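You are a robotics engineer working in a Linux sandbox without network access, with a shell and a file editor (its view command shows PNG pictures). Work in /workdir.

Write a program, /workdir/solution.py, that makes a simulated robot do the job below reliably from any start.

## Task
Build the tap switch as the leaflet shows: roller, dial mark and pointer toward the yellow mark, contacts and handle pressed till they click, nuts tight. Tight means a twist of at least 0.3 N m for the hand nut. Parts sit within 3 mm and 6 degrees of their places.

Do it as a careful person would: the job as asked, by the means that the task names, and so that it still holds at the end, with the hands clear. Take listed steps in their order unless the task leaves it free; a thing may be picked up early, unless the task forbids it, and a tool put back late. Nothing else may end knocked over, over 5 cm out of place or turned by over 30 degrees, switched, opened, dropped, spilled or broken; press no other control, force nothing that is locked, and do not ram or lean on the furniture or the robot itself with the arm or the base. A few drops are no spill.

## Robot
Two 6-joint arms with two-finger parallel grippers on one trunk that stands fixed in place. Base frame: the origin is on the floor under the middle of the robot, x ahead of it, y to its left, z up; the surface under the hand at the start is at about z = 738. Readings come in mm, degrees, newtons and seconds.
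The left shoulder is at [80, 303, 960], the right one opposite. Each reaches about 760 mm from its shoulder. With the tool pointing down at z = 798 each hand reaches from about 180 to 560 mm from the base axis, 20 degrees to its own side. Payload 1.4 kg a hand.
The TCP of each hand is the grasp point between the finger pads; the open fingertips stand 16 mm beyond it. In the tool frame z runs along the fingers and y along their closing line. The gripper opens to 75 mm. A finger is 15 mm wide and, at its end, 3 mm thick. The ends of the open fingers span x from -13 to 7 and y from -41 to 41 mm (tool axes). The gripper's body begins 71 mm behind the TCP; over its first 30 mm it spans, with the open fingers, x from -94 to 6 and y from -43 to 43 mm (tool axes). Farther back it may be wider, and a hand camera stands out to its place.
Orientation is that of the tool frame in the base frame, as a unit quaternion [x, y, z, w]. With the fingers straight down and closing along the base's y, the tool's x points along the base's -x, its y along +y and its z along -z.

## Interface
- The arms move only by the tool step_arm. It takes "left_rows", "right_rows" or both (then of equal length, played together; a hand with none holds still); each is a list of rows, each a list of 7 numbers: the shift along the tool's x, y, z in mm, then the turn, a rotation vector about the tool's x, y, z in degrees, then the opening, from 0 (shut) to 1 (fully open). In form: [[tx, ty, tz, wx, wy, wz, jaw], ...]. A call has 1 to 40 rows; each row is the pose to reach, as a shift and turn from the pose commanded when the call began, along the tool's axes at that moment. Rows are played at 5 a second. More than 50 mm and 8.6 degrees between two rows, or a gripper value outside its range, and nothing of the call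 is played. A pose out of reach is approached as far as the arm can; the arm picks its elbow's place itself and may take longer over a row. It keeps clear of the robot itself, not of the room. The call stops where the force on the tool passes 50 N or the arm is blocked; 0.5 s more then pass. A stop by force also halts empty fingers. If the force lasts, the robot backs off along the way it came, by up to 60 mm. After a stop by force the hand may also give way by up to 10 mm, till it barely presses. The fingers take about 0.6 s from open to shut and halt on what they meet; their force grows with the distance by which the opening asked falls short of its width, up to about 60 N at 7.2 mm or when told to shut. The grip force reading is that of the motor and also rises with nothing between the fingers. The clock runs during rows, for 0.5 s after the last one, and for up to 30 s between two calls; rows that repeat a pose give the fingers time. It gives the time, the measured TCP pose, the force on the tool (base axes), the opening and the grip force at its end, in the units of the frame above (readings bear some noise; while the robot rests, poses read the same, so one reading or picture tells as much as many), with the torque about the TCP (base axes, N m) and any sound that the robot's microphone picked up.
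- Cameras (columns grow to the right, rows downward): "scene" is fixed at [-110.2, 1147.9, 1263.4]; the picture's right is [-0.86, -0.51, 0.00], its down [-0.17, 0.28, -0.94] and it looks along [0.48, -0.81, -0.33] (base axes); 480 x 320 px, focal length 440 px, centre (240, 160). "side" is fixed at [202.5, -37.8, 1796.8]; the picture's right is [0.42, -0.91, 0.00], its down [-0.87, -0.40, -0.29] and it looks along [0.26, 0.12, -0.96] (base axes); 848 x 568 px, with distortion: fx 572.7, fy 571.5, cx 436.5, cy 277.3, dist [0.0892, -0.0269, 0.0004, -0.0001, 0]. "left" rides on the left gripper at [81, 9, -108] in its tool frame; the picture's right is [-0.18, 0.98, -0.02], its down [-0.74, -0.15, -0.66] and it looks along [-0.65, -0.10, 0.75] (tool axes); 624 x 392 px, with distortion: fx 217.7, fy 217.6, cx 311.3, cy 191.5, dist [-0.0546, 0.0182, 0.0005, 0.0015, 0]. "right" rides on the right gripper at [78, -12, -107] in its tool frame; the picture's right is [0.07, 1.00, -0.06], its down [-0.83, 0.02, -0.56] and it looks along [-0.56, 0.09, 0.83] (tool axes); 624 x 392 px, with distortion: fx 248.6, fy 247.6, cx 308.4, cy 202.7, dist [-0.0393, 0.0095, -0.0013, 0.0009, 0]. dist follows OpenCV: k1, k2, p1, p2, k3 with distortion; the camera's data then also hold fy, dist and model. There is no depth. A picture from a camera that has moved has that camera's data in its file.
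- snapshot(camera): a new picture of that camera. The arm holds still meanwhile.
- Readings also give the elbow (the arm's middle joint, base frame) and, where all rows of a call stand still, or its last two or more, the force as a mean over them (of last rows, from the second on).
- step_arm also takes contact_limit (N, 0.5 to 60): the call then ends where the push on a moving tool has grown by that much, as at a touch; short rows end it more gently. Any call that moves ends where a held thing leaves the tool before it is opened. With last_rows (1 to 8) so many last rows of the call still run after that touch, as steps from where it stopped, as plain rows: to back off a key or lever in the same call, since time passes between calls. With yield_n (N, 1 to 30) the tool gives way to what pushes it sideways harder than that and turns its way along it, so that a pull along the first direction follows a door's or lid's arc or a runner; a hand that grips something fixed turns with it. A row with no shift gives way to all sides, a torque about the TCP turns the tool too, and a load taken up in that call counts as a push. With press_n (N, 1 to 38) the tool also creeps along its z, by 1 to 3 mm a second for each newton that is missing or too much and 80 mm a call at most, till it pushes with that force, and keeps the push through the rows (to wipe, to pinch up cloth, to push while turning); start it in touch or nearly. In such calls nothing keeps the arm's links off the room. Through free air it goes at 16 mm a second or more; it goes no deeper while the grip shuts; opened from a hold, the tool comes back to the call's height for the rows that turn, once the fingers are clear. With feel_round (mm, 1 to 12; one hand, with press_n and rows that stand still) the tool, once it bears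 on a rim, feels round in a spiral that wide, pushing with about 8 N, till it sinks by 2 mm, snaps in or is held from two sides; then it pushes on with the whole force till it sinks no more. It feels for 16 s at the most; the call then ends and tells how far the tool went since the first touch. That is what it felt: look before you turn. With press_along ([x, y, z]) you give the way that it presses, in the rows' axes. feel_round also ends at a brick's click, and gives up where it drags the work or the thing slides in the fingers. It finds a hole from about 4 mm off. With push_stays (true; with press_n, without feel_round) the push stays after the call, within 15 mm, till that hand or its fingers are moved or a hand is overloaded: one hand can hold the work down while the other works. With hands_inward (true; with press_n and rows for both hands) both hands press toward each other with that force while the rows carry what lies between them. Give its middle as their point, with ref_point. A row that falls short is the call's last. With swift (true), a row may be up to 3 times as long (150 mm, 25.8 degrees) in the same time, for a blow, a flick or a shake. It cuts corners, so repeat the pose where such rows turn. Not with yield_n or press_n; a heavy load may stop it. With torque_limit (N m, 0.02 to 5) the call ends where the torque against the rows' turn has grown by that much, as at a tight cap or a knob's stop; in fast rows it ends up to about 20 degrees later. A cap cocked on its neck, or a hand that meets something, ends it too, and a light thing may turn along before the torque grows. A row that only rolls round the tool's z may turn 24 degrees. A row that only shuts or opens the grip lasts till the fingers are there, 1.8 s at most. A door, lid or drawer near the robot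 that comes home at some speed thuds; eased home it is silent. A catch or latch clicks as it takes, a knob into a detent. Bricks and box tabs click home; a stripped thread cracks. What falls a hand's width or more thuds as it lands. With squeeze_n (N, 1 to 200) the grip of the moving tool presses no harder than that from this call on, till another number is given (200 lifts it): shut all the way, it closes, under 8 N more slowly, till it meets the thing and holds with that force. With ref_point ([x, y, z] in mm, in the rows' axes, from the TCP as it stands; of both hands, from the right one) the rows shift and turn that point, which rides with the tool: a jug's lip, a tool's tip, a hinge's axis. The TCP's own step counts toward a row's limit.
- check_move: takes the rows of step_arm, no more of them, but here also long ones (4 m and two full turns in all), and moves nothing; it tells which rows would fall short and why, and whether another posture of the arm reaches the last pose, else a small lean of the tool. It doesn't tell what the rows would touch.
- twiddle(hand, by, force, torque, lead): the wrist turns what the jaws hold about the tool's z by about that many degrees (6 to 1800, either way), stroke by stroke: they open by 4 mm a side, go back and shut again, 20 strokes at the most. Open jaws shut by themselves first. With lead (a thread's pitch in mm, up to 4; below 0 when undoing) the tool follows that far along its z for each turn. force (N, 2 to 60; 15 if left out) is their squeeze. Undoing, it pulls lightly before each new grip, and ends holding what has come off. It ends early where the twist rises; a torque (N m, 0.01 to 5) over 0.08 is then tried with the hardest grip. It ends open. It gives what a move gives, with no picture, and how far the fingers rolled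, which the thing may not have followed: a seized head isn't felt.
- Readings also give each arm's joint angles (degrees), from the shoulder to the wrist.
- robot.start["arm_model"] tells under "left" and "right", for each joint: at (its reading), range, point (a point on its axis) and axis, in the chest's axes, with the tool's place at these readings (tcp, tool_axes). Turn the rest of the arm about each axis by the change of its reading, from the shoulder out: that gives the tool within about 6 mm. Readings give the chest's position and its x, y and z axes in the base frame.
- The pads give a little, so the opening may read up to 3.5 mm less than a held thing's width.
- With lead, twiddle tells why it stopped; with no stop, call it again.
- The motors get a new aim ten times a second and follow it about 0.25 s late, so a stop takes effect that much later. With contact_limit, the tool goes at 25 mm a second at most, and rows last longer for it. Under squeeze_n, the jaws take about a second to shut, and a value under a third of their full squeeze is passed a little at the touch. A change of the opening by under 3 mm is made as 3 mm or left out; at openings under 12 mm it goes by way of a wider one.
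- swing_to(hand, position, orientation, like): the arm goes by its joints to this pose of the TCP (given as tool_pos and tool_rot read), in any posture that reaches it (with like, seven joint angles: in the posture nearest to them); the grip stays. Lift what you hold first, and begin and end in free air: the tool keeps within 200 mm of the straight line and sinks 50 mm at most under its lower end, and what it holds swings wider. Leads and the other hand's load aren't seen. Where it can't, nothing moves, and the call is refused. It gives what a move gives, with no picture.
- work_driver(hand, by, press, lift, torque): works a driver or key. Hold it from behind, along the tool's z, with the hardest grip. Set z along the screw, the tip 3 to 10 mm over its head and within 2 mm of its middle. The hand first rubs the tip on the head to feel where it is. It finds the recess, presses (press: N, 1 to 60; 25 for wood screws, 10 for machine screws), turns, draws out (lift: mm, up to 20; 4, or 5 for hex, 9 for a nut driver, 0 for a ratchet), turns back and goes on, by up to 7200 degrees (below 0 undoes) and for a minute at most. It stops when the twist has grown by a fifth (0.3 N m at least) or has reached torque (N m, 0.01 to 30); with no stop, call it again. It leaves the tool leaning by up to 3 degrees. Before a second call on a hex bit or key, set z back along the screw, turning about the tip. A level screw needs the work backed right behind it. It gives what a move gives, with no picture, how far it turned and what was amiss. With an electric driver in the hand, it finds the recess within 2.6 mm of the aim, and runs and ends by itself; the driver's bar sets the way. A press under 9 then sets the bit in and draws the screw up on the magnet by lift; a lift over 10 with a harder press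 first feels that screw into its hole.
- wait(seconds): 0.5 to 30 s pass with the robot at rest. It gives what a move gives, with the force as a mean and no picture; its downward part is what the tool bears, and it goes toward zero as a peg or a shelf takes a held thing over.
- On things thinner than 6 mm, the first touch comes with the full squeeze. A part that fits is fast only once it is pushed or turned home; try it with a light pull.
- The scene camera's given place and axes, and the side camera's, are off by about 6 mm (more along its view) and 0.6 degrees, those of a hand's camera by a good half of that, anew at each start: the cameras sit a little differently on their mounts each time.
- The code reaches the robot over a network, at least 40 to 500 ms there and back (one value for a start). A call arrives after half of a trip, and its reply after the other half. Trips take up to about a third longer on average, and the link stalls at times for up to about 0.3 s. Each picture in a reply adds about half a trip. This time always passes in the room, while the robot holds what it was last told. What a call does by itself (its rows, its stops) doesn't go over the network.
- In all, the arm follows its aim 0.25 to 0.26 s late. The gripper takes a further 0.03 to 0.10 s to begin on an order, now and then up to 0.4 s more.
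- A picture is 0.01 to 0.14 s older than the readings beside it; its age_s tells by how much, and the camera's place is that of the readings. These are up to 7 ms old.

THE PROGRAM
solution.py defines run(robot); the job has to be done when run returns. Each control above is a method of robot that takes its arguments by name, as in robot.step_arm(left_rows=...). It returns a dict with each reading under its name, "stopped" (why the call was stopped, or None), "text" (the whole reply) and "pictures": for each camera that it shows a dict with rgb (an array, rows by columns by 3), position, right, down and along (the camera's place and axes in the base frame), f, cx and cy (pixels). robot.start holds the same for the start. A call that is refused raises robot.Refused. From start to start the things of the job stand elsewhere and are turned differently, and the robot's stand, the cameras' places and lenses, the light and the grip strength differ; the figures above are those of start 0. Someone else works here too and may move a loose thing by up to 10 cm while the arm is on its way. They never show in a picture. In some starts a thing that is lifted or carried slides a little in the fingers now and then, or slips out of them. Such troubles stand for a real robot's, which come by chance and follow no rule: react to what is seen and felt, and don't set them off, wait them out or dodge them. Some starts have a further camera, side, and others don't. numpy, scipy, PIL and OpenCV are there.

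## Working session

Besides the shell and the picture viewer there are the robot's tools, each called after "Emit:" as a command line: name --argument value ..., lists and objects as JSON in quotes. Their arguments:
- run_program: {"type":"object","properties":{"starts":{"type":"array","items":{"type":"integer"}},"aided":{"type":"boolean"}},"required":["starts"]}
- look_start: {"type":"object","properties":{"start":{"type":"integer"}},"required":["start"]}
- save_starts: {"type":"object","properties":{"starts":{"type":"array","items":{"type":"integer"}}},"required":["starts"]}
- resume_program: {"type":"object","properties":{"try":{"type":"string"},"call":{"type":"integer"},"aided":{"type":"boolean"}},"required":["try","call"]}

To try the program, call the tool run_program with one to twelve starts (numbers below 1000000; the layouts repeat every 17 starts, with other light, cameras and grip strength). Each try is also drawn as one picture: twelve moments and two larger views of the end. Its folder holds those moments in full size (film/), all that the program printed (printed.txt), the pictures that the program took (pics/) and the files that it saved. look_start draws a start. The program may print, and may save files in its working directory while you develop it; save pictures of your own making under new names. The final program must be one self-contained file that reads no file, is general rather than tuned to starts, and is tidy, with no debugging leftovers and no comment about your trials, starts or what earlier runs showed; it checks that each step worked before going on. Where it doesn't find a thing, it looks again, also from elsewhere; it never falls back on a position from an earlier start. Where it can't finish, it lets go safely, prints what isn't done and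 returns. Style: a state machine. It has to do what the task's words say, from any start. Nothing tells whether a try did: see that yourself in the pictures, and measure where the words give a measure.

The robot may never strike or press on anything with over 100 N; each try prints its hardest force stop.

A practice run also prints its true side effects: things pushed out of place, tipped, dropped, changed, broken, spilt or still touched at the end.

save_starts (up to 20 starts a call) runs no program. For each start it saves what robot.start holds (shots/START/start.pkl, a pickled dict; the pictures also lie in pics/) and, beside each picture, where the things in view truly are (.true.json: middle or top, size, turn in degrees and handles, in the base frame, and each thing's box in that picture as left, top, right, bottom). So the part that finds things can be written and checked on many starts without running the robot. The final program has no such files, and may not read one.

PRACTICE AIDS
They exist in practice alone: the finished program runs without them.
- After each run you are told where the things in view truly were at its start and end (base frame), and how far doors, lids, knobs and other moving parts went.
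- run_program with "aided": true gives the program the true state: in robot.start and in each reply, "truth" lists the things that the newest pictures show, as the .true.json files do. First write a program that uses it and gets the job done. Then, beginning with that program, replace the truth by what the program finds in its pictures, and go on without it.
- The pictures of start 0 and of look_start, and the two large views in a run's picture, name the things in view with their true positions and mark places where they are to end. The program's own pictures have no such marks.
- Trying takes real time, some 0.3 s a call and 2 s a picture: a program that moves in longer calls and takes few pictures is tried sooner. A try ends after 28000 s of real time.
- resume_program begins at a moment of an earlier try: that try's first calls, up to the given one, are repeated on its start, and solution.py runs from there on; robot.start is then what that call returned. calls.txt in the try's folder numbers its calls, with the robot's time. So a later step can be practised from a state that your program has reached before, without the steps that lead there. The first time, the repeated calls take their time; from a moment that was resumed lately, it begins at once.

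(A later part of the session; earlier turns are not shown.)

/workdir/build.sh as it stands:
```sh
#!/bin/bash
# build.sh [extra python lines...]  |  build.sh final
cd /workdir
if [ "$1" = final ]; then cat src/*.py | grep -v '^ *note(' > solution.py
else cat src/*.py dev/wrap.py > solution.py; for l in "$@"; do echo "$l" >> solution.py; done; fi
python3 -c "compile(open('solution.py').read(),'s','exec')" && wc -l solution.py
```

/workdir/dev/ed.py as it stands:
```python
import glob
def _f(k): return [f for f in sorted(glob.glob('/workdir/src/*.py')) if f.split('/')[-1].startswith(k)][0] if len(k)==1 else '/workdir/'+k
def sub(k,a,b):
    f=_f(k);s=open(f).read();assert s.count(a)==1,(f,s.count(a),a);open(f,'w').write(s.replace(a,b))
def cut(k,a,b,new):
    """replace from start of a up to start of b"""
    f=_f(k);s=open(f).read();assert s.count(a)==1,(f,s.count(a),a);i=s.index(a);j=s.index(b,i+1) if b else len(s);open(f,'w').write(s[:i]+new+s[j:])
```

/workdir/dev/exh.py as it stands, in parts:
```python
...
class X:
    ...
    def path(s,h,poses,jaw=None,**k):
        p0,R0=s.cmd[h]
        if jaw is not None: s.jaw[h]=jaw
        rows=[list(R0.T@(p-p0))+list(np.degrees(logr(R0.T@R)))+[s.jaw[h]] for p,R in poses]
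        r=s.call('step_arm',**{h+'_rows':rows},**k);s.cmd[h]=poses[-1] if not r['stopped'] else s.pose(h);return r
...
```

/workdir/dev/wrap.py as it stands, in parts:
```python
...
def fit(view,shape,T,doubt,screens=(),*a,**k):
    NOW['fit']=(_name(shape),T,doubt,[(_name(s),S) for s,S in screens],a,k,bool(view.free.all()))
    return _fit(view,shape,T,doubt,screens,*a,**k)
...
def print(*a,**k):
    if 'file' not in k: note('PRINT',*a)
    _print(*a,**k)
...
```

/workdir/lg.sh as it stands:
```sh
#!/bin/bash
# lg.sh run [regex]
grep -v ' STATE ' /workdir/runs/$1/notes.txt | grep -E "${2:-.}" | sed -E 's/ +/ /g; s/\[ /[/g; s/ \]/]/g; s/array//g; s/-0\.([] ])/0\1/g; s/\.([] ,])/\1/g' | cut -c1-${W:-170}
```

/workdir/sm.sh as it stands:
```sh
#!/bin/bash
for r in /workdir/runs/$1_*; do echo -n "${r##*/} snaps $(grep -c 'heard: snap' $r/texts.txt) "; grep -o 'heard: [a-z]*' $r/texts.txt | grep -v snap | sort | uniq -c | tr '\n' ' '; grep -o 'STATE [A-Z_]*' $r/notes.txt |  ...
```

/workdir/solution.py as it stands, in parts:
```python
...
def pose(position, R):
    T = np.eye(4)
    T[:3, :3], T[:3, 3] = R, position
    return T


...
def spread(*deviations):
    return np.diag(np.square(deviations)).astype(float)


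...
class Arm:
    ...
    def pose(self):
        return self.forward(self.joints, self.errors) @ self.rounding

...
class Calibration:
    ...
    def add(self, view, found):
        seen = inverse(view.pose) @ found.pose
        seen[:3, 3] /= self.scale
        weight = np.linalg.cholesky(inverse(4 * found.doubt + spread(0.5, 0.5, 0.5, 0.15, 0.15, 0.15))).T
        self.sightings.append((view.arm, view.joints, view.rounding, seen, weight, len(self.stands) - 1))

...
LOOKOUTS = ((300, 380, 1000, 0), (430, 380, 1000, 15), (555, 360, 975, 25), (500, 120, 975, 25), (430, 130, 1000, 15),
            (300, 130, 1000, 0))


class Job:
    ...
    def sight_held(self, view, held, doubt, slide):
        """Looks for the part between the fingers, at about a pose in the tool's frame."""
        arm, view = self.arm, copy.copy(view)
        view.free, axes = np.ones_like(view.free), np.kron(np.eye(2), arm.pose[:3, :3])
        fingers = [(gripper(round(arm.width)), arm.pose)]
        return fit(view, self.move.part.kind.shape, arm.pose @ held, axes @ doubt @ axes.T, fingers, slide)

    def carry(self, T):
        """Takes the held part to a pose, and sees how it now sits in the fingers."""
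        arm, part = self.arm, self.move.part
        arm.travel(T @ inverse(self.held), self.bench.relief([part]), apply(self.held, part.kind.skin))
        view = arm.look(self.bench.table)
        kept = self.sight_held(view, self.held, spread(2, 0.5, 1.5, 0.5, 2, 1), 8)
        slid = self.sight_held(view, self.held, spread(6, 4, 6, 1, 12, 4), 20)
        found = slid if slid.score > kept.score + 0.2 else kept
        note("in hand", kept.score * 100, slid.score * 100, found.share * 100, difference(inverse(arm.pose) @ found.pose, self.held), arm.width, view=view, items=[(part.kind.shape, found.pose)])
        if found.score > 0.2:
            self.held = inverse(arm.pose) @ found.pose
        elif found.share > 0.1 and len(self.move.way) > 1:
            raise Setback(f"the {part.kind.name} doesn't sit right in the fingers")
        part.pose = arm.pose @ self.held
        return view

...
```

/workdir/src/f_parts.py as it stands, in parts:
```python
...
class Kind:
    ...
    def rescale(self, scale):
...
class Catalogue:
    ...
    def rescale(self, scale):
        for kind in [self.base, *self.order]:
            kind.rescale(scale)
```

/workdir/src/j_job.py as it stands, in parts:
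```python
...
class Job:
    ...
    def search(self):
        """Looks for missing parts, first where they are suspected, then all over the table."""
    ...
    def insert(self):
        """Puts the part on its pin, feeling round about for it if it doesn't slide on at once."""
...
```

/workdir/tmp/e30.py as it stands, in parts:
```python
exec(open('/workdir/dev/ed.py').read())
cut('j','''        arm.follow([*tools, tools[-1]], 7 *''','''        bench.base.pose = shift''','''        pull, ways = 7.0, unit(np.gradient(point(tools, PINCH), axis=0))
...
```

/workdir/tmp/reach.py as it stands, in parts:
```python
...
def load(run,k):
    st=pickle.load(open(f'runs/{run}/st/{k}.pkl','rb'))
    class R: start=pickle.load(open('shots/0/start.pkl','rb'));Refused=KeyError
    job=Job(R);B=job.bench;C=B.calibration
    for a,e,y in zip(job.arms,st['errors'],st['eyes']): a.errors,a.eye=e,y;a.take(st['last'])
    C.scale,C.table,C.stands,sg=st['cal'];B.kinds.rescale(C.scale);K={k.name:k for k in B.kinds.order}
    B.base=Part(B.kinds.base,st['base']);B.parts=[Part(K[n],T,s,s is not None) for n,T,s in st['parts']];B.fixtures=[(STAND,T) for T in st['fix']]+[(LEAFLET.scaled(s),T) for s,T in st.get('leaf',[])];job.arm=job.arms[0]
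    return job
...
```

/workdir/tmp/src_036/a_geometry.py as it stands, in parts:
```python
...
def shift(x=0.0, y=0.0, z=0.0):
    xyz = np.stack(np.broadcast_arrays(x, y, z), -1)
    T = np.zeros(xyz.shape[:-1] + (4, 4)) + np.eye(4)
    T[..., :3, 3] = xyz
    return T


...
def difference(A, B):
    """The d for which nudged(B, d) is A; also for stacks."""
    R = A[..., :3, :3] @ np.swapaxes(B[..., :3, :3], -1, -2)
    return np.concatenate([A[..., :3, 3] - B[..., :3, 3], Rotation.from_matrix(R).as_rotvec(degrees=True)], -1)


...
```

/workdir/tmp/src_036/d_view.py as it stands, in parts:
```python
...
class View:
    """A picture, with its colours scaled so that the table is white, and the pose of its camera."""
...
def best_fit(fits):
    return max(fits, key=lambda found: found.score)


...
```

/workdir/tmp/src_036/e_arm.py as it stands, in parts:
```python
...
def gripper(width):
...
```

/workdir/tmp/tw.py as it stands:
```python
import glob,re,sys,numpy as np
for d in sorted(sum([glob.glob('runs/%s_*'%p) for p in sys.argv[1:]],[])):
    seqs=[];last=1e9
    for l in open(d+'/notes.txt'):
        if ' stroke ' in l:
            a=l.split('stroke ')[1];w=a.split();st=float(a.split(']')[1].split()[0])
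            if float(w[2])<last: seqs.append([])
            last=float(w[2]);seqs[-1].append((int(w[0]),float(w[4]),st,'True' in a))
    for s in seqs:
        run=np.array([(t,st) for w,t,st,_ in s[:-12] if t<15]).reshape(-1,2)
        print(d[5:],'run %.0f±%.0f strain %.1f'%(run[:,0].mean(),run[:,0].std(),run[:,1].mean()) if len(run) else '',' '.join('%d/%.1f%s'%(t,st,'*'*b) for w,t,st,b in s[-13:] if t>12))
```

```bash
cd /workdir && cp -r src tmp/src_039; ./sm.sh 039 | cut -c1-150; python3 tmp/tw.py 039 | awk '{m=0; for(i=6;i<=NF;i++){split($i,a,"/"); if(a[1]>m)m=a[1]}; printf "%s:%s ", substr($1,10), m}'; echo; for p in "113:INSERT" "115:INSERT: the con" "115:INSERT: the han" "127:PICK" "117:PICK"; do r=runs/039_start${p%%:*}; n=$(grep -n "PRINT ${p#*:}" $r/notes.txt | head -1 | cut -d: -f1); echo == $p; sed -n "$((n-7)),$((n+4))p" $r/notes.txt | grep -v STATE | sed -E 's/ +/ /g' | cut -c1-125; done
```

```text
039_start109 snaps 7 FIND_BASE:2 NUDGE:1 PLAN:33 SEARCH:1 SURVEY:1 TOW:2 maxtry 0 595 1311s cpu 39.7 MB 288
039_start111 snaps 7 FIND_BASE:2 PLAN:29 SURVEY:1 TOW:2 maxtry 0 560 1221s cpu 34.4 MB 287
039_start112 snaps 7 FIND_BASE:4 NUDGE:3 PLAN:40 RECOVER:3 SEARCH:4 SURVEY:1 TOW:4 maxtry 0 693 1593s cpu 61.2 MB 288
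039_start113 snaps 7 FIND_BASE:2 NUDGE:1 PLAN:38 RECOVER:2 SEARCH:2 SURVEY:1 TOW:2 maxtry 0 640 1611s cpu 48.1 MB 287
039_start114 snaps 7 FIND_BASE:4 NUDGE:1 PLAN:39 PRESS_AGAIN:3 RECOVER:2 SEARCH:2 SURVEY:1 TOW:4 maxtry 1 698 1822s cpu 54.2 MB 288
039_start115 snaps 7 FIND_BASE:2 PLAN:35 RECOVER:2 SEARCH:1 SURVEY:1 TOW:2 maxtry 8 698 1495s cpu 42.1 MB 288
039_start117 snaps 7 FIND_BASE:2 NUDGE:3 PLAN:36 RECOVER:1 SEARCH:4 SURVEY:1 TOW:2 maxtry 6 639 1585s cpu 46.2 MB 287
039_start121 snaps 7 FIND_BASE:3 NUDGE:1 PLAN:34 RECOVER:1 SEARCH:1 SURVEY:1 TOW:3 maxtry 0 604 1448s cpu 41.9 MB 288
039_start127 snaps 7 FIND_BASE:2 NUDGE:2 PLAN:33 RECOVER:1 SEARCH:3 SURVEY:1 TOW:2 maxtry 0 578 1246s cpu 39.1 MB 287
039_start153 snaps 7 FIND_BASE:1 NUDGE:6 PLAN:36 SEARCH:6 SURVEY:1 TOW:1 maxtry 0 599 1320s cpu 52.6 MB 288
109:64 109:62 111:60 111:60 112:66 112:62 113:60 113:61 114:50 114:49 115:46 115:46 117:64 117:64 121:68 121:63 127:60 127:68 153:68 153:63 
== 113:INSERT
200 500s right contact Move 0.1 83.1 100.0 [ 301.4 -222.7 733.1] [ 0.6 -2.3 0. -0. 0. -8.8] [ov24]
201 502s down [-0.1 -0.9 -0.1 -0.1 -0.2 -0. ]
202 504s gripped 13.9 14.9 [-1.5 -0.7 -0.6 -0.1 0.3 0.3]
203 511s PRINT INSERT: the right hand lost its hold
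211 522s contact [(1.17, array([ 311., -144., 740.]), 0.0)]
== 115:INSERT: the con
221 455s left contact Move 0.1 86.7 100.0 [350. 140. 741.6] [0.4 1.6 0. 0. 0. 4. ] [ov30]
222 457s down [-0.6 -0. 0.2 -0.1 0. 0.1]
223 459s gripped 12.0 13.0 [-1.3 0. -1.4 0.1 0.1 0. ]
225 465s in hand 12.4 23.4 32.7 [-1.4 0. -0.4 0. 0.1 -0. ] 11.6 [ov31]
225 465s PRINT INSERT: the contact doesn't sit right in the fingers
229 473s in hand 56.1 91.2 56.2 [ 1.1 0.1 7.5 0.1 -4.6 0.5] 11.6 [ov32]
230 475s set [-0.4 -0.2 3.1 -0.2 0.1 0.2] [350. 140. 741.6] [-0.5 -0.3 3.1 -0.2 0.1 0.2]
== 115:INSERT: the han
653 1403s tried 7 [-2.3 2.7 9.2 1.5 -0.1 -0.4]
655 1412s lower -1.4 [ 0.2 1.4 9.5 0.5 -0.6 0.2]
655 1412s rubbed 7 [-1.8 4.1 9.5 0.5 -0.6 -0.2]
660 1417s lower 1.5 [-2.5 3.4 9.5 1. 0.6 0.3]
660 1417s tried 8 [ 0.8 4.9 9.5 1. 0.6 -0.2]
662 1427s lower -1.4 [-0.5 1. 9.8 0.3 -0.2 -0.2]
662 1427s rubbed 8 [-0.4 5.1 9.8 0.3 -0.2 -0.7]
662 1427s PRINT INSERT: the handle doesn't go on
666 1432s in hand 66.4 90.9 73.2 [-7.8 -0.6 9.2 -0.9 -2.4 -0.8] 19.4 [ov102]
667 1434s set [-0.6 -0.7 -1.2 -0.3 0. -0. ] [470. 140.3 741.6] [-0.7 -0.9 -1.2 -0.3 0. -0. ]
== 127:PICK
121 252s refresh contact 80.6 100.0 [-3.3 7.4 0. 0. -0. 4.6]
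123 259s right contact Move 1.4 89.8 100.0 [457.2 -59.6 747.6] [ 0.5 -2. 0. 0. 0. -1.7] [ov6]
124 261s down [-0.3 0.2 0.7 0. 0. -0.1]
125 263s gripped 0.0 13.0 [-1.1 0.3 0.9 0.1 0.1 -0.1]
125 263s PRINT PICK_UP: the fingers missed the contact
131 272s refresh contact 84.0 100.0 [ 1. -11.4 0. 0. 0. -0.2]
== 117:PICK
205 491s left contact Move 2.7 76.9 100.0 [500.5 190.5 751. ] [3.8 2.7 0. 0. 0. 1.5] [ov27]
206 494s down [ 0.6 -1.2 0.9 -0. -0. 0.1]
207 496s gripped 0.0 13.6 [-0.3 -0.7 -2. 0.1 0.1 0. ]
207 496s PRINT PICK_UP: the fingers missed the contact
213 507s contact [(1.2, array([480., 117., 751.]), 0.0)]
```

View /workdir/runs/039_start115/film.png

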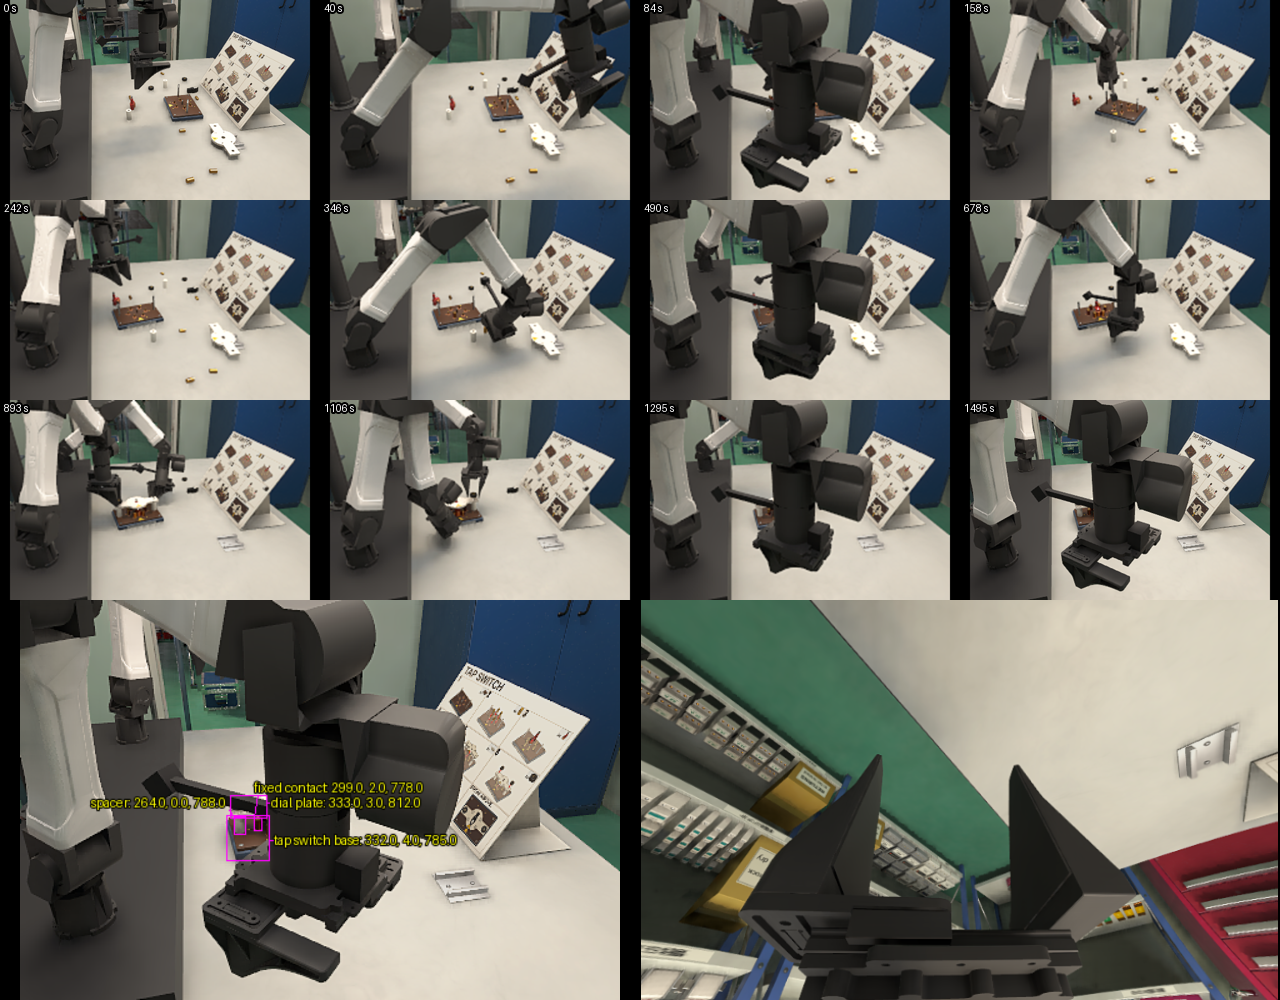

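```bash
cd /workdir && grep -E "pressed|PRESS|seated (contact|handle)" runs/039_start114/notes.txt | sed -E 's/ +/ /g' | awk '{ if ($3=="STATE") printf "\n%s %s:", $1, $4; else if ($3=="pressed") printf " %s/%s%s", $4, ($NF=="snap"? $(NF-1):$NF), ($NF=="snap"?"SNAP":""); else printf " seated" }'; echo; grep -E "^(2[0-9][0-9]|3[0-9][0-9]) " runs/039_start114/texts.txt | grep "rows': 12" | cut -c1-150 | head -14; n=$(grep -n "tried 1" runs/039_start117/notes.txt | head -1 | cut -d: -f1); sed -n "$((n-16)),$((n+30))p" runs/039_start117/notes.txt | grep -v -E "STATE|lower" | sed -E 's/ +/ /g' | cut -c1-125; W=125 ./lg.sh 039_start115 'in hand|handle M' | tail -6;  W=125 ./lg.sh 039_start127 'contact \[|contact M' | sed -n '2,6p'
```

```text
219 PRESS: 16/] 28/790.9]SNAP
236 PRESS: 16/799.8] 28/795.5] 38/791.8] 44/789.4] seated
244 PRESS_AGAIN: 16/815.8] 28/814.9]SNAP
273 PRESS: 16/801.8] 28/797.6] 38/794.8] 44/789.5] seated
282 PRESS_AGAIN: 16/816.6] 28/815.3]SNAP
323 PRESS: 16/801.5] 28/797.2]SNAP
359 PRESS: 16/802.2] 28/799.3] 38/] 44/793.3] seated
367 PRESS_AGAIN: 16/816.5] 28/815.8]SNAP
408 PRESS: 16/800.8] 28/790.6]SNAP
692 PRESS: 16/854.6]SNAP
221 599.4 step_arm {'left_rows': 12} [318.4, 38.2, 805.1] 13.7 [0.7, -1.2, -0.7]   {}
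222 602.8 step_arm {'left_rows': 12} [317.4, 38.8, 795.0] 13.7 [-0.7, 1.4, -6.1]  heard: snap {'heard': 'snap'}
238 643.5 step_arm {'right_rows': 12} [316.9, -42.3, 804.7] 13.8 [0.2, 0.2, 0.2]   {}
239 647.1 step_arm {'right_rows': 12} [316.0, -42.1, 800.5] 13.8 [-1.9, -3.6, -1.0]   {}
240 650.5 step_arm {'right_rows': 12} [315.4, -41.4, 796.8] 13.8 [1.9, 1.5, -3.2]   {}
241 653.9 step_arm {'right_rows': 12} [315.9, -41.6, 794.4] 13.8 [0.9, 0.6, -0.2]   {}
251 670.3 step_arm {'right_rows': 12} [316.9, -41.8, 820.7] 0.0 [-0.8, -1.8, -0.3]   {}
252 673.7 step_arm {'right_rows': 12} [316.3, -42.3, 819.8] 0.0 [0.4, -0.2, 0.2]  heard: snap {'heard': 'snap'}
275 727.3 step_arm {'left_rows': 12} [283.8, 18.6, 805.6] 13.8 [-0.7, 0.6, -0.8]   {}
276 730.7 step_arm {'left_rows': 12} [284.3, 19.5, 801.3] 13.8 [0.9, -1.8, -1.8]   {}
277 734.1 step_arm {'left_rows': 12} [284.5, 19.9, 798.5] 13.8 [-2.9, 2.1, -0.1]   {}
278 736.1 step_arm {'left_rows': 12} [282.0, 24.4, 786.2] 13.8 [2.0, -1.7, 30.6]  left hand out of reach, approached as far as the arm can: row 5 (row
290 755.5 step_arm {'left_rows': 12} [286.1, 18.3, 820.4] 0.0 [-1.8, 1.9, 0.1]   {}
291 758.9 step_arm {'left_rows': 12} [285.4, 17.7, 819.1] 0.0 [-0.9, 1.8, -0.3]  heard: snap {'heard': 'snap'}
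333 786s left rotor Move 1.0 68.6 100.0 [446.6 245. 744.4] [-0.4 1.7 0. -0.1 -0. -0. ] [ov57]
334 789s down [ 1.1 -0.8 0.3 -0.2 0. -0. ]
335 791s gripped 11.0 11.6 [ 0.9 -0.7 -0.6 -0.1 0.2 -0.1]
337 797s in hand 55.9 57.7 66.8 [-3. 0.1 0.1 -0.5 -0.9 -1.2] 11.0 [ov58]
337 797s base 86.7 71.2 [-0.7 -0.6 -0.8 0.1 -0. 0.1] [ov59]
341 804s tried 0 [-0.6 -0.6 14.2 -0.1 0.3 0. ]
343 814s rubbed 0 [-1.1 -1.1 13.5 -0.3 0.4 0. ]
348 822s tried 1 [-0.9 -0.5 13.7 -0.3 0.1 0. ]
350 832s rubbed 1 [-0.6 -0.7 12.6 -0.4 0.5 0.1]
354 838s tried 2 [-0.5 -1.4 13.4 -0. 0.3 -0.1]
356 848s rubbed 2 [-0.7 -1.1 12.9 -0.2 0.3 -0.1]
361 855s tried 3 [ 0.4 0.6 12.4 -0.3 0.3 -0.1]
363 865s rubbed 3 [ 0. -0.4 11. -0.4 0.7 -0.1]
369 874s tried 4 [-1.1 -1. 12.8 -0.1 -0.4 0.6]
371 884s rubbed 4 [-0.2 -0.3 10.7 -0.1 0.2 0.7]
377 892s tried 5 [ 0.6 -0.6 11.8 0.5 0.5 -0.5]
379 902s rubbed 5 [ 0.4 -0.5 10.2 0.2 0.4 -0.3]
385 911s tried 6 [ 0.9 1.2 10.9 -0.5 0.2 -0.3]
387 921s rubbed 6 [ 0.9 0.8 6.7 -0.3 0.2 -0.3]
391 925s cling rotor 19.8 97.4 65.4 [ov60]
391 925s seated rotor 70.8 79.7 [-0. 0. 0.2 -0. -0.1 0.2] [ov61]
600 1299s in hand 26.8 61.3 75.9 [6.5 0.3 9.4 1.2 -4.5 0.7] 19.2 [ov100]
666 1432s in hand 66.4 90.9 73.2 [-7.8 -0.6 9.2 -0.9 -2.4 -0.8] 19.4 [ov102]
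672 1440s left handle Move 1.6 89.8 100.0 [470.7 139.8 741.6] [1.4 0.3 0 0 0 0.3] [ov104]
676 1448s in hand 85.6 85.9 66.7 [0.5 -0.2 0.3 -0.1 0.6 -0.1] 19.9 [ov105]
683 1466s right handle Move 0.2 85.3 100.0 [319.7 -231.9 741.6] [-0.5 -1.2 0 0 0 0.2] [ov107]
687 1473s in hand 82.5 82.5 80.2 [0.9 0.1 1.4 0.1 1.3 0] 20.0 [ov108]
51 98s contact [(1.18, ([598, 301, 747]), 0.0), (1.16, ([445, 370, 747]), -0.0)]
123 259s right contact Move 1.4 89.8 100.0 [457.2 -59.6 747.6] [0.5 -2 0 0 0 -1.7] [ov6]
131 272s contact [(1.14, ([502, -53, 748]), 0.0), (0.25, ([428, 353, 748]), 0.0), (0.23, ([455, 427, 748]), 0.0)]
133 279s right contact Move 1.5 89.7 100.0 [380.7 -193.6 747.6] [0.1 -0.1 0 0 0 0.1] [ov7]
143 297s right contact Move 0.1 89.2 100.0 [422 -108.8 741.3] [0.4 0.3 0 0 0 -2] [ov10]
```

```bash
cd /workdir && cat > tmp/c3.py <<'EOF'
import sys,time,re;sys.path.insert(0,'tmp')
from reach import *
K=Catalogue();n=0
for r in sorted(glob.glob('runs/039_*')+glob.glob('runs/036_*')):
  sc=0
  for line in open(r+'/notes.txt'):
    if ' in hand ' not in line: continue
    o=pickle.load(open(f"{r}/ov/{re.search(r'ov(\d+)',line)[1]}.pkl",'rb'));d=o['view'];v=View.__new__(View);v.__dict__.update(d)
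    if sc!=o['scale']: sc=o['scale'];K.rescale(sc)
    v.rgb=cv2.imread(f"{r}/lk/{o['k']}.png")[:,:,::-1].astype(np.float32)/np.float32(d['white']);v.free=np.ones(v.rgb.shape[:2],np.uint8)
    name,T,doubt,_,a,_,_=o['fit'];sh=[k for k in K.order if k.name==name][0].shape;fing=[(gripper(round(d['width'])),d['tool'])]
    kept=float(line.split()[4])/100
    fs=[fit(v,sh,shift(z=-z)@T,doubt,fing,20 if z==0 else 8) for z in (0,8,16)];b=best_fit(fs);n+=1
    if b.score>kept+.15: print(r[5:],o['k'],name,kept.__round__(2),[round(f.score,2) for f in fs],difference(fs[0].pose,T)[:3],difference(b.pose,T)[:3])
print(n)
EOF
python3 tmp/c3.py | sed -E 's/ +/ /g'
```

```text
036_start103 313 contact 0.64 [0.8, 0.79, 0.67] [-0.9 0.5 2.5] [-0.9 0.5 2.5]
036_start103 368 contact 0.57 [0.67, 0.86, 0.62] [-0.8 -0.2 1.8] [ 0.4 -0.4 -6.9]
036_start103 379 contact 0.56 [0.62, 0.79, 0.19] [-1.2 0.2 -0.6] [-3.4 2. -5.2]
036_start103 402 contact 0.53 [0.72, 0.21, 0.03] [-0. 7.1 2. ] [-0. 7.1 2. ]
036_start104 253 contact 0.7 [0.84, 0.86, 0.68] [-0.2 0.7 0.2] [-0.1 -0. -1.2]
036_start104 263 contact 0.58 [0.89, 0.69, 0.88] [-5.3 5.5 -1.2] [-5.3 5.5 -1.2]
036_start104 303 contact 0.8 [0.79, 0.94, 0.95] [-1. 1.1 -1.1] [ -2.6 3.5 -12.6]
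036_start104 398 contact 0.77 [0.96, 0.96, 0.7] [-0.6 -1.9 -0.6] [ 0.1 -1.5 -7.2]
036_start105 148 contact 0.68 [0.81, 0.85, 0.06] [-0.1 -1.5 2.4] [ 0.1 -0. 0.7]
036_start105 158 contact 0.74 [0.89, 0.9, 0.88] [-0.1 -0.5 -0.3] [-0. 0.3 -1.8]
036_start105 272 contact 0.53 [0.7, 0.32, 0.01] [2. 6. 1.9] [2. 6. 1.9]
036_start105 419 rotor 0.37 [0.79, 0.79, 0.8] [ -0. 1.1 -15. ] [ 0. 1.6 -15.8]
036_start105 499 dial plate 0.0 [0.0, 0.0, 0.34] [0. 0. 0.] [ -0.4 -0.4 -16.6]
036_start106 59 rotor 0.36 [0.72, 0.71, 0.84] [ 0.1 -9.1 -11.1] [ -0.3 -4.8 -20.7]
036_start106 161 contact 0.74 [0.9, 0.9, 0.64] [0.3 0.6 1.9] [-0.2 -0.2 0.2]
036_start106 197 contact 0.76 [0.86, 0.91, 0.67] [0.4 0.8 0.3] [ 1.4 0.6 -6.9]
036_start106 221 contact 0.69 [0.89, 0.92, 0.72] [0.2 0.9 1.2] [-0.3 0.1 -0.4]
036_start107 214 contact 0.64 [0.86, 0.47, 0.74] [0.5 1.7 2.9] [0.5 1.7 2.9]
036_start107 366 contact 0.79 [0.76, 0.96, 0.92] [-1.5 -1.7 0.8] [-0.3 -3.4 -3.5]
036_start108 265 contact 0.5 [0.65, 0.67, 0.46] [ 1.2 -0.4 -0.2] [ 3.6 -1.6 -5.9]
036_start110 177 contact 0.75 [0.89, 0.92, 0.92] [-0.8 3. 0.3] [-0.5 2.8 -8.1]
036_start110 385 dial plate 0.0 [0.0, 0.0, 0.39] [0. 0. 0.] [ 0.5 -0.5 -15.5]
036_start133 89 contact 0.6 [0.86, 0.86, 0.87] [-0.3 -2.3 1.9] [ -0. -1.9 -14.3]
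036_start133 116 contact 0.69 [0.86, 0.87, 0.84] [ 0.3 -1.8 2.7] [-0.1 -1.5 -6.2]
036_start133 155 contact 0.58 [0.85, 0.78, 0.81] [ 0.8 -3.2 1.5] [ 0.8 -3.2 1.5]
036_start133 194 contact 0.67 [0.78, 0.71, 0.95] [-0.6 0.3 -3.3] [-0.2 4.2 -9.9]
036_start133 232 contact 0.53 [0.75, 0.83, 0.8] [-0.7 -1.9 1.5] [ 1. -2.9 -7.7]
036_start133 279 contact 0.76 [0.86, 0.92, 0.76] [-0.2 0.7 0.1] [ 0.3 -0.2 -1.5]
036_start135 230 contact 0.67 [0.77, 0.93, 0.88] [-0.2 0.6 -0.5] [ 0.6 0.1 -7.9]
036_start135 253 contact 0.67 [0.73, 0.92, 0.94] [ 0.6 0.8 -1.3] [ -1.3 -3.1 -12.8]
036_start135 279 contact 0.67 [0.76, 0.88, 0.93] [ 0.3 0.4 -1.2] [ -1.8 -3.5 -12.5]
036_start135 371 contact 0.71 [0.88, 0.86, 0.9] [0.7 0.3 1.2] [ -1.8 -3.1 -13.8]
036_start136 102 contact 0.7 [0.8, 0.9, 0.83] [-0.7 -0.8 1.2] [ 0.1 -0.1 -7.3]
036_start136 138 contact 0.62 [0.72, 0.85, 0.7] [-0.9 -0.6 0.6] [ 0.1 -0.4 -8.1]
036_start136 213 contact 0.64 [0.77, 0.89, 0.9] [-0.4 -0.4 -2.1] [ -0.3 -4.1 -11.3]
036_start136 252 contact 0.64 [0.72, 0.85, 0.84] [-0.9 -0.5 -0.7] [ 0. -0.3 -8.3]
039_start109 132 contact 0.75 [0.93, 0.93, 0.86] [-0.7 3.2 -2.1] [ 0. 2.9 -5.6]
039_start109 513 hand nut 0.58 [0.79, 0.75, 0.18] [-3.8 -2.4 -3.9] [-3.8 -2.4 -3.9]
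039_start111 70 contact 0.64 [0.78, 0.86, 0.89] [-0.6 2.6 0.1] [ 1.5 3.4 -15.8]
039_start112 83 contact 0.79 [0.86, 0.94, 0.84] [-0.6 0.1 1.1] [ 1. -3.2 -1.7]
039_start112 260 contact 0.75 [0.77, 0.92, 0.89] [-0.8 -0.5 0.3] [ 1.3 -3.8 -3.7]
039_start113 183 contact 0.73 [0.88, 0.93, 0.06] [0.3 1.4 2.7] [-0. 0.1 1.4]
039_start113 194 contact 0.7 [0.69, 0.89, 0.67] [ 0.1 -1.3 -1.3] [ 1.7 2. -1.9]
039_start113 218 contact 0.76 [0.8, 0.92, 0.9] [-0.2 1.3 -3.1] [ 1.5 2.8 -5.5]
039_start114 260 contact 0.7 [0.7, 0.96, 0.72] [0. 0.9 0.6] [-0.2 -2.3 -0.1]
039_start114 392 contact 0.77 [0.82, 0.96, 0.92] [-1.4 -0.7 0.5] [ 1. -2.5 -2.1]
039_start115 141 contact 0.69 [0.84, 0.77, 0.91] [-1.2 1.1 -0.9] [ 1.2 3.4 -15.1]
039_start115 225 contact 0.12 [0.23, 0.27, 0.34] [ 5.2 7.3 -5.6] [ -2.3 -1.1 -15.1]
039_start115 229 contact 0.56 [0.91, 0.91, 0.91] [-0.9 -0.7 -7.5] [ 2.1 1.5 -14.6]
039_start115 600 handle 0.27 [0.61, 0.88, 0.88] [-0.1 6.5 -9.4] [ -0.1 -3.5 -19.8]
039_start115 666 handle 0.66 [0.91, 0.91, 0.93] [ 1.5 -6.9 -9.8] [ 1.6 -7.1 -10.3]
039_start117 173 contact 0.74 [0.86, 0.92, 0.17] [-0.3 -1.5 3.1] [-0. -0.7 1.6]
039_start117 313 contact 0.8 [0.96, 0.97, 0.91] [ 0.2 -1.6 2.8] [ 0.3 -1.1 -7.7]
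039_start117 337 rotor 0.56 [0.58, 0.56, 0.76] [ 1.9 2.5 -0.4] [ 4.1 4.6 -5.1]
039_start121 183 contact 0.74 [0.91, 0.9, 0.76] [0.4 1.3 3.2] [0.4 1.3 3.2]
039_start121 233 contact 0.81 [0.96, 0.97, 0.91] [ 0.3 -2. 2. ] [ 0.9 -1.8 -7.5]
039_start121 255 contact 0.76 [0.93, 0.92, 0.16] [0.1 0.4 3.9] [0.1 0.4 3.9]
039_start121 266 contact 0.65 [0.83, 0.84, 0.96] [-1.7 1.7 -2.4] [ 0.9 4.1 -14.9]
039_start121 276 contact 0.57 [0.7, 0.75, 0.43] [-0.1 0.8 -0.9] [-0.1 3. -5.6]
039_start121 302 contact 0.81 [0.82, 0.97, 0.92] [0.2 1.1 0.4] [ 1.3 -2.2 -3.4]
039_start127 236 contact 0.71 [0.88, 0.92, 0.69] [0.1 1.4 0.5] [-0.1 0.6 -1.1]
518
```

```bash
cd /workdir && python3 - <<'EOF'
import sys;sys.path.insert(0,'/workdir/dev')
from ed import *
sub('j','''        slid = self.sight_held(view, self.held, spread(6, 4, 6, 1, 12, 4), 20)
''','''        slid = self.sight_held(view, self.held, SLIDING, 20)
        for sinking in (8, 16) if 0 < kept.score < 0.45 else ():
            slid = best_fit([slid, self.sight_held(view, shift(*-sinking * arm.pose[2, :3]) @ self.held, SLIDING, 8)])
''')
sub('j','''            (300, 130, 1000, 0))
''','''            (300, 130, 1000, 0))
SLIDING = spread(6, 4, 6, 1, 12, 4)  # how a part may slide and swivel between the pads
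''')
EOF
./build.sh final; awk 'length>120{print FILENAME": "FNR": "length}' solution.py; grep -n -i -E "note|traceback|pickle|open\(|truth|trial|debug|start [0-9]" solution.py; python3 -m pyflakes solution.py 2>&1 | head; python3 - <<'EOF'
import ast,re,collections,builtins
s=open('/workdir/solution.py').read();t=ast.parse(s)
words=collections.Counter(re.findall(r'[A-Za-z_]\w*',s))
defs=set()
for n in ast.walk(t):
    if isinstance(n,(ast.FunctionDef,ast.ClassDef)): defs.add(n.name)
    if isinstance(n,ast.Name) and isinstance(n.ctx,ast.Store): defs.add(n.id)
    if isinstance(n,ast.Attribute) and isinstance(n.ctx,ast.Store): defs.add(n.attr)
    if isinstance(n,ast.alias): defs.add(n.asname or n.name)
    if isinstance(n,ast.arg): defs.add(n.arg)
print('once:',[d for d in defs if words[d]<2 and d.upper() not in words or words[d]<2 and d.isupper()])
print('undefined:',{n.id for n in ast.walk(t) if isinstance(n,ast.Name) and n.id not in defs and not hasattr(builtins,n.id)})
for f in ast.walk(t):
    if isinstance(f,ast.FunctionDef):
        st={n.id for n in ast.walk(f) if isinstance(n,ast.Name) and isinstance(n.ctx,ast.Store)}|{a.arg for a in f.args.args}
        ld={n.id for n in ast.walk(f) if isinstance(n,ast.Name) and isinstance(n.ctx,ast.Load)}
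        if st-ld-{'_','self'}: print('unused in',f.name,st-ld-{'_','self'})
EOF
sed -n '/^# -* the parts/,/^def base_shape/p' solution.py; sed -n '/    def remoteness/,/^def plan_press/p' solution.py; sed -n '/^def plan_part/,/^class State/p' solution.py
```

```text
1929 solution.py
python3.13: No module named pyflakes
once: []
undefined: {'setback'}
unused in follow {'aim'}
# ---------------------------------------------------------------- the parts
# A part's frame has its origin at the foot of its bore, z up and its mark toward -y. That of the base lies on its
# top face. Sizes are nominal; the catalogue scales them.

BASE_HEIGHT, STAND_HEIGHT = 27.5, 14.0
PINS, STUDS, MARK = circle(36, 0, n=6), circle(74, 0, n=2), np.array([0.0, -54, 0])
X, _, Z = np.eye(3)
ALONG_X, ALONG_Y, ALONG_Z = rot("z", 90), np.eye(4), rot("x", 90)  # lines along which the jaws close
UPRIGHT, LYING, UPSIDE_DOWN = np.eye(4), rot("x", 90), rot("y", 180)
TIGHT = 0.3  # N m
LOBE = 45  # degrees from one lobe of a hand nut to the next
TURNS = np.arange(0, 360, 15)
STAND = Shape([prism(rectangle(-36, 36, -45, 45), -STAND_HEIGHT, 0)])  # what the dial plate first lies on

# The leaflet's frame lies in the middle of its foot, with x pointing behind it. It leans back, like a stair.
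LEAFLET = Shape([prism(rectangle(x, 190, -210, 210), 0, 1.73 * (x + 5)) for x in range(0, 150, 5)])
SHEET = rot("z", -90) @ rot("x", 60)
PRINTED = [(u + du, v + dv) for u in (-134, 0, 134) for v in (46, 134, 222) for du, dv in rectangle(-28, 28, -13, 12)]
BLANK = [*itertools.product((-198, -76, -60, 60, 76, 198), (46, 134, 222)),
         *itertools.product((-160, -108, -26, 26, 108, 160), (99, 184, 258))]


def base_shape():
    def remoteness(self, T):
        """How far the nearest grasp of a part is from the nearer shoulder."""
        pinches = point(T @ self.kind.grasps, PINCH)
        return min(length((pinches - arm.mount[:3, 3])[:, :2]).min() for arm in self.arms)

    def nudge(self, part):
        """A pull with shut fingers that leaves a part better placed: nearer, freer or, for the plate, turned."""
        kind, T, table, moves = self.kind, part.pose, self.bench.table, []
        is_plate, stretched = kind is self.bench.kinds.plate, self.arms[0].may_stretch
        relief = lane = self.bench.relief([part])
        pulls = [(kind.shape.middle, shift(*step) @ T) for r in (40, 75) for step in circle(r, 0, n=12)]
        if is_plate:
            lane = Relief(table, self.bench.things([part]))
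            pulls = [(70 * end * X, T @ shift(-14 * end) @ rot("z", turn) @ shift(14 * end))
                     for end in (-1, 1) for turn in (-60, -40, 40, 60)]
        for hook, after in pulls:
            on_table = after[0, 3] > min(T[0, 3], 280) and abs(after[1, 3]) < max(abs(T[1, 3]), 420)
            if not (on_table and lane.clear(apply(between(T, after, 4), kind.skin), 2).all()):
                continue
            start, pull = point(T, hook), point(after, hook) - point(T, hook)
            skin = apply(T, kind.skin) - start
            rim = -(skin @ unit(pull))[abs(np.cross(skin, unit(pull))[:, 2]) < 9].min()
            start[2] = max(start[2] + skin[:, 2].min(), table + 0.7 * min(np.ptp(skin[:, 2]), 24))
            afterward = (self.holds(kind.twins(after), relief) + self.onward).min()
            if stretched and self.remoteness(after) < max(self.remoteness(T) - 15, 560):  # a step on the way at least
                afterward = min(afterward, LAST_RESORT + self.remoteness(after) / 30)
            for arm, behind in itertools.product(self.arms, (18, 10, 2, -6) if stretched or is_plate else [18]):
                track = np.linspace(start - unit(pull) * (rim + behind), start + pull - unit(pull) * (rim + 4), 4)
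                turns = rot("y", -np.r_[10:40:10, 41.5:60:3][:, None]) @ DOWN @ rot("z", [-90, 0, 90]) @ shift(*-PINCH)
                wanted = (shift(*track.T) @ rot("z", heading(track - arm.mount[:3, 3])))[:, None, None] @ turns
                tools = drawn_in(arm, wanted)
                costs = effort(arm, tools, 0, relief, 12) + length((tools - wanted)[..., :3, 3]) / 3
                costs += np.maximum(-tools[..., :3, 0] @ unit(pull), 0)  # the fingers' slanted edge pushes outward
                roll = costs.min(1).max(0).argmin()
                cost = costs.min(1).max(0)[roll] + afterward - behind / 10 + length(track[-1] - arm.mount[:3, 3]) / 100
                moves.append(Nudge(cost, arm, part, tools[range(4), costs[:, :, roll].argmin(1), roll], after))
        return cheapest(moves)


def plan_press(bench, arms, part):
def plan_part(bench, arms, parts, base_pose, reserved=()):
    """The best move for one of some parts of a kind."""
    router = Router(bench, arms, parts[0].kind, base_pose, reserved)
    move = cheapest(map(router.first_move, parts))
    if reserved or move.cost > 1.2:
        router.add_stopovers()
        move = cheapest(map(router.first_move, parts))
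    return move if move.cost < np.inf else cheapest(map(router.nudge, parts))


def plan_next(bench, arms):
    """The base has to come to the work place, over a cleared way; then the parts follow in the leaflet's order."""
    if length(bench.base.pose[:2, 3] - WORK_PLACE) > 30 and not bench.fitted(bench.kinds.spacer):
        tow, way, blocking = plan_tow(bench, arms)
        if tow.cost < np.inf:
            reserved = [(bench.kinds.base.shape, T) for T in way[::2]]
            groups = ([part for part in blocking if part.kind is kind] for kind in bench.kinds.order)
            return first_possible((plan_part(bench, arms, parts, way[-1], reserved) for parts in groups if parts), tow)
    return plan_part(bench, arms, bench.due, bench.base.pose)


def plan_freeing(bench, arms):
    """A move that takes away the nearest of the neighbours that hem in a part whose turn it is."""
    middles = np.array([point(part.pose, part.kind.shape.middle) for part in bench.due])
    reserved = [(Shape([turned([(130, 0), (130, 10)])]), shift(*middle)) for middle in middles]
    gaps = {part: length((apply(part.pose, part.kind.skin)[:, None] - middles)[..., :2]).min()
            for part in bench.loose if part not in bench.due}
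    return first_possible(plan_part(bench, arms, [part], bench.base.pose, reserved)
                          for part in sorted(gaps, key=gaps.get) if gaps[part] < 130)


# ---------------------------------------------------------------- the job

class State(Enum):
```

```bash
cd /workdir && ls && cat build.sh && grep -n "SHEET\|PRINTED\|BLANK\|like a stair" src/*.py && grep -n "def plan_part" -A6 src/i_plan.py && wc -l solution.py
```

```text
build.sh
dev
lg.sh
mont.py
ov.py
pics
runs
shots
sm.sh
solution.py
src
start0
t.py
tmp
#!/bin/bash
# build.sh [extra python lines...]  |  build.sh final
cd /workdir
if [ "$1" = final ]; then cat src/*.py | grep -v '^ *note(' > solution.py
else cat src/*.py dev/wrap.py > solution.py; for l in "$@"; do echo "$l" >> solution.py; done; fi
python3 -c "compile(open('solution.py').read(),'s','exec')" && wc -l solution.py
src/f_parts.py:17:# The leaflet's frame lies in the middle of its foot, with x pointing behind it. It leans back, like a stair.
src/f_parts.py:19:SHEET = rot("z", -90) @ rot("x", 60)
src/f_parts.py:20:PRINTED = [(u + du, v + dv) for u in (-134, 0, 134) for v in (46, 134, 222) for du, dv in rectangle(-28, 28, -13, 12)]
src/f_parts.py:21:BLANK = [*itertools.product((-198, -76, -60, 60, 76, 198), (46, 134, 222)),
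src/h_bench.py:221:        sheet = apply(SHEET, flat(PRINTED + BLANK, 0))
src/h_bench.py:229:            printed, blank = np.hsplit(votes / total, [len(PRINTED)])
290:def plan_part(bench, arms, parts, base_pose, reserved=()):
291-    """The best move for one of some parts of a kind."""
292-    router = Router(bench, arms, parts[0].kind, base_pose, reserved)
293-    move = cheapest(map(router.first_move, parts))
294-    if reserved or move.cost > 1.2:
295-        router.add_stopovers()
296-        move = cheapest(map(router.first_move, parts))
1929 solution.py
```

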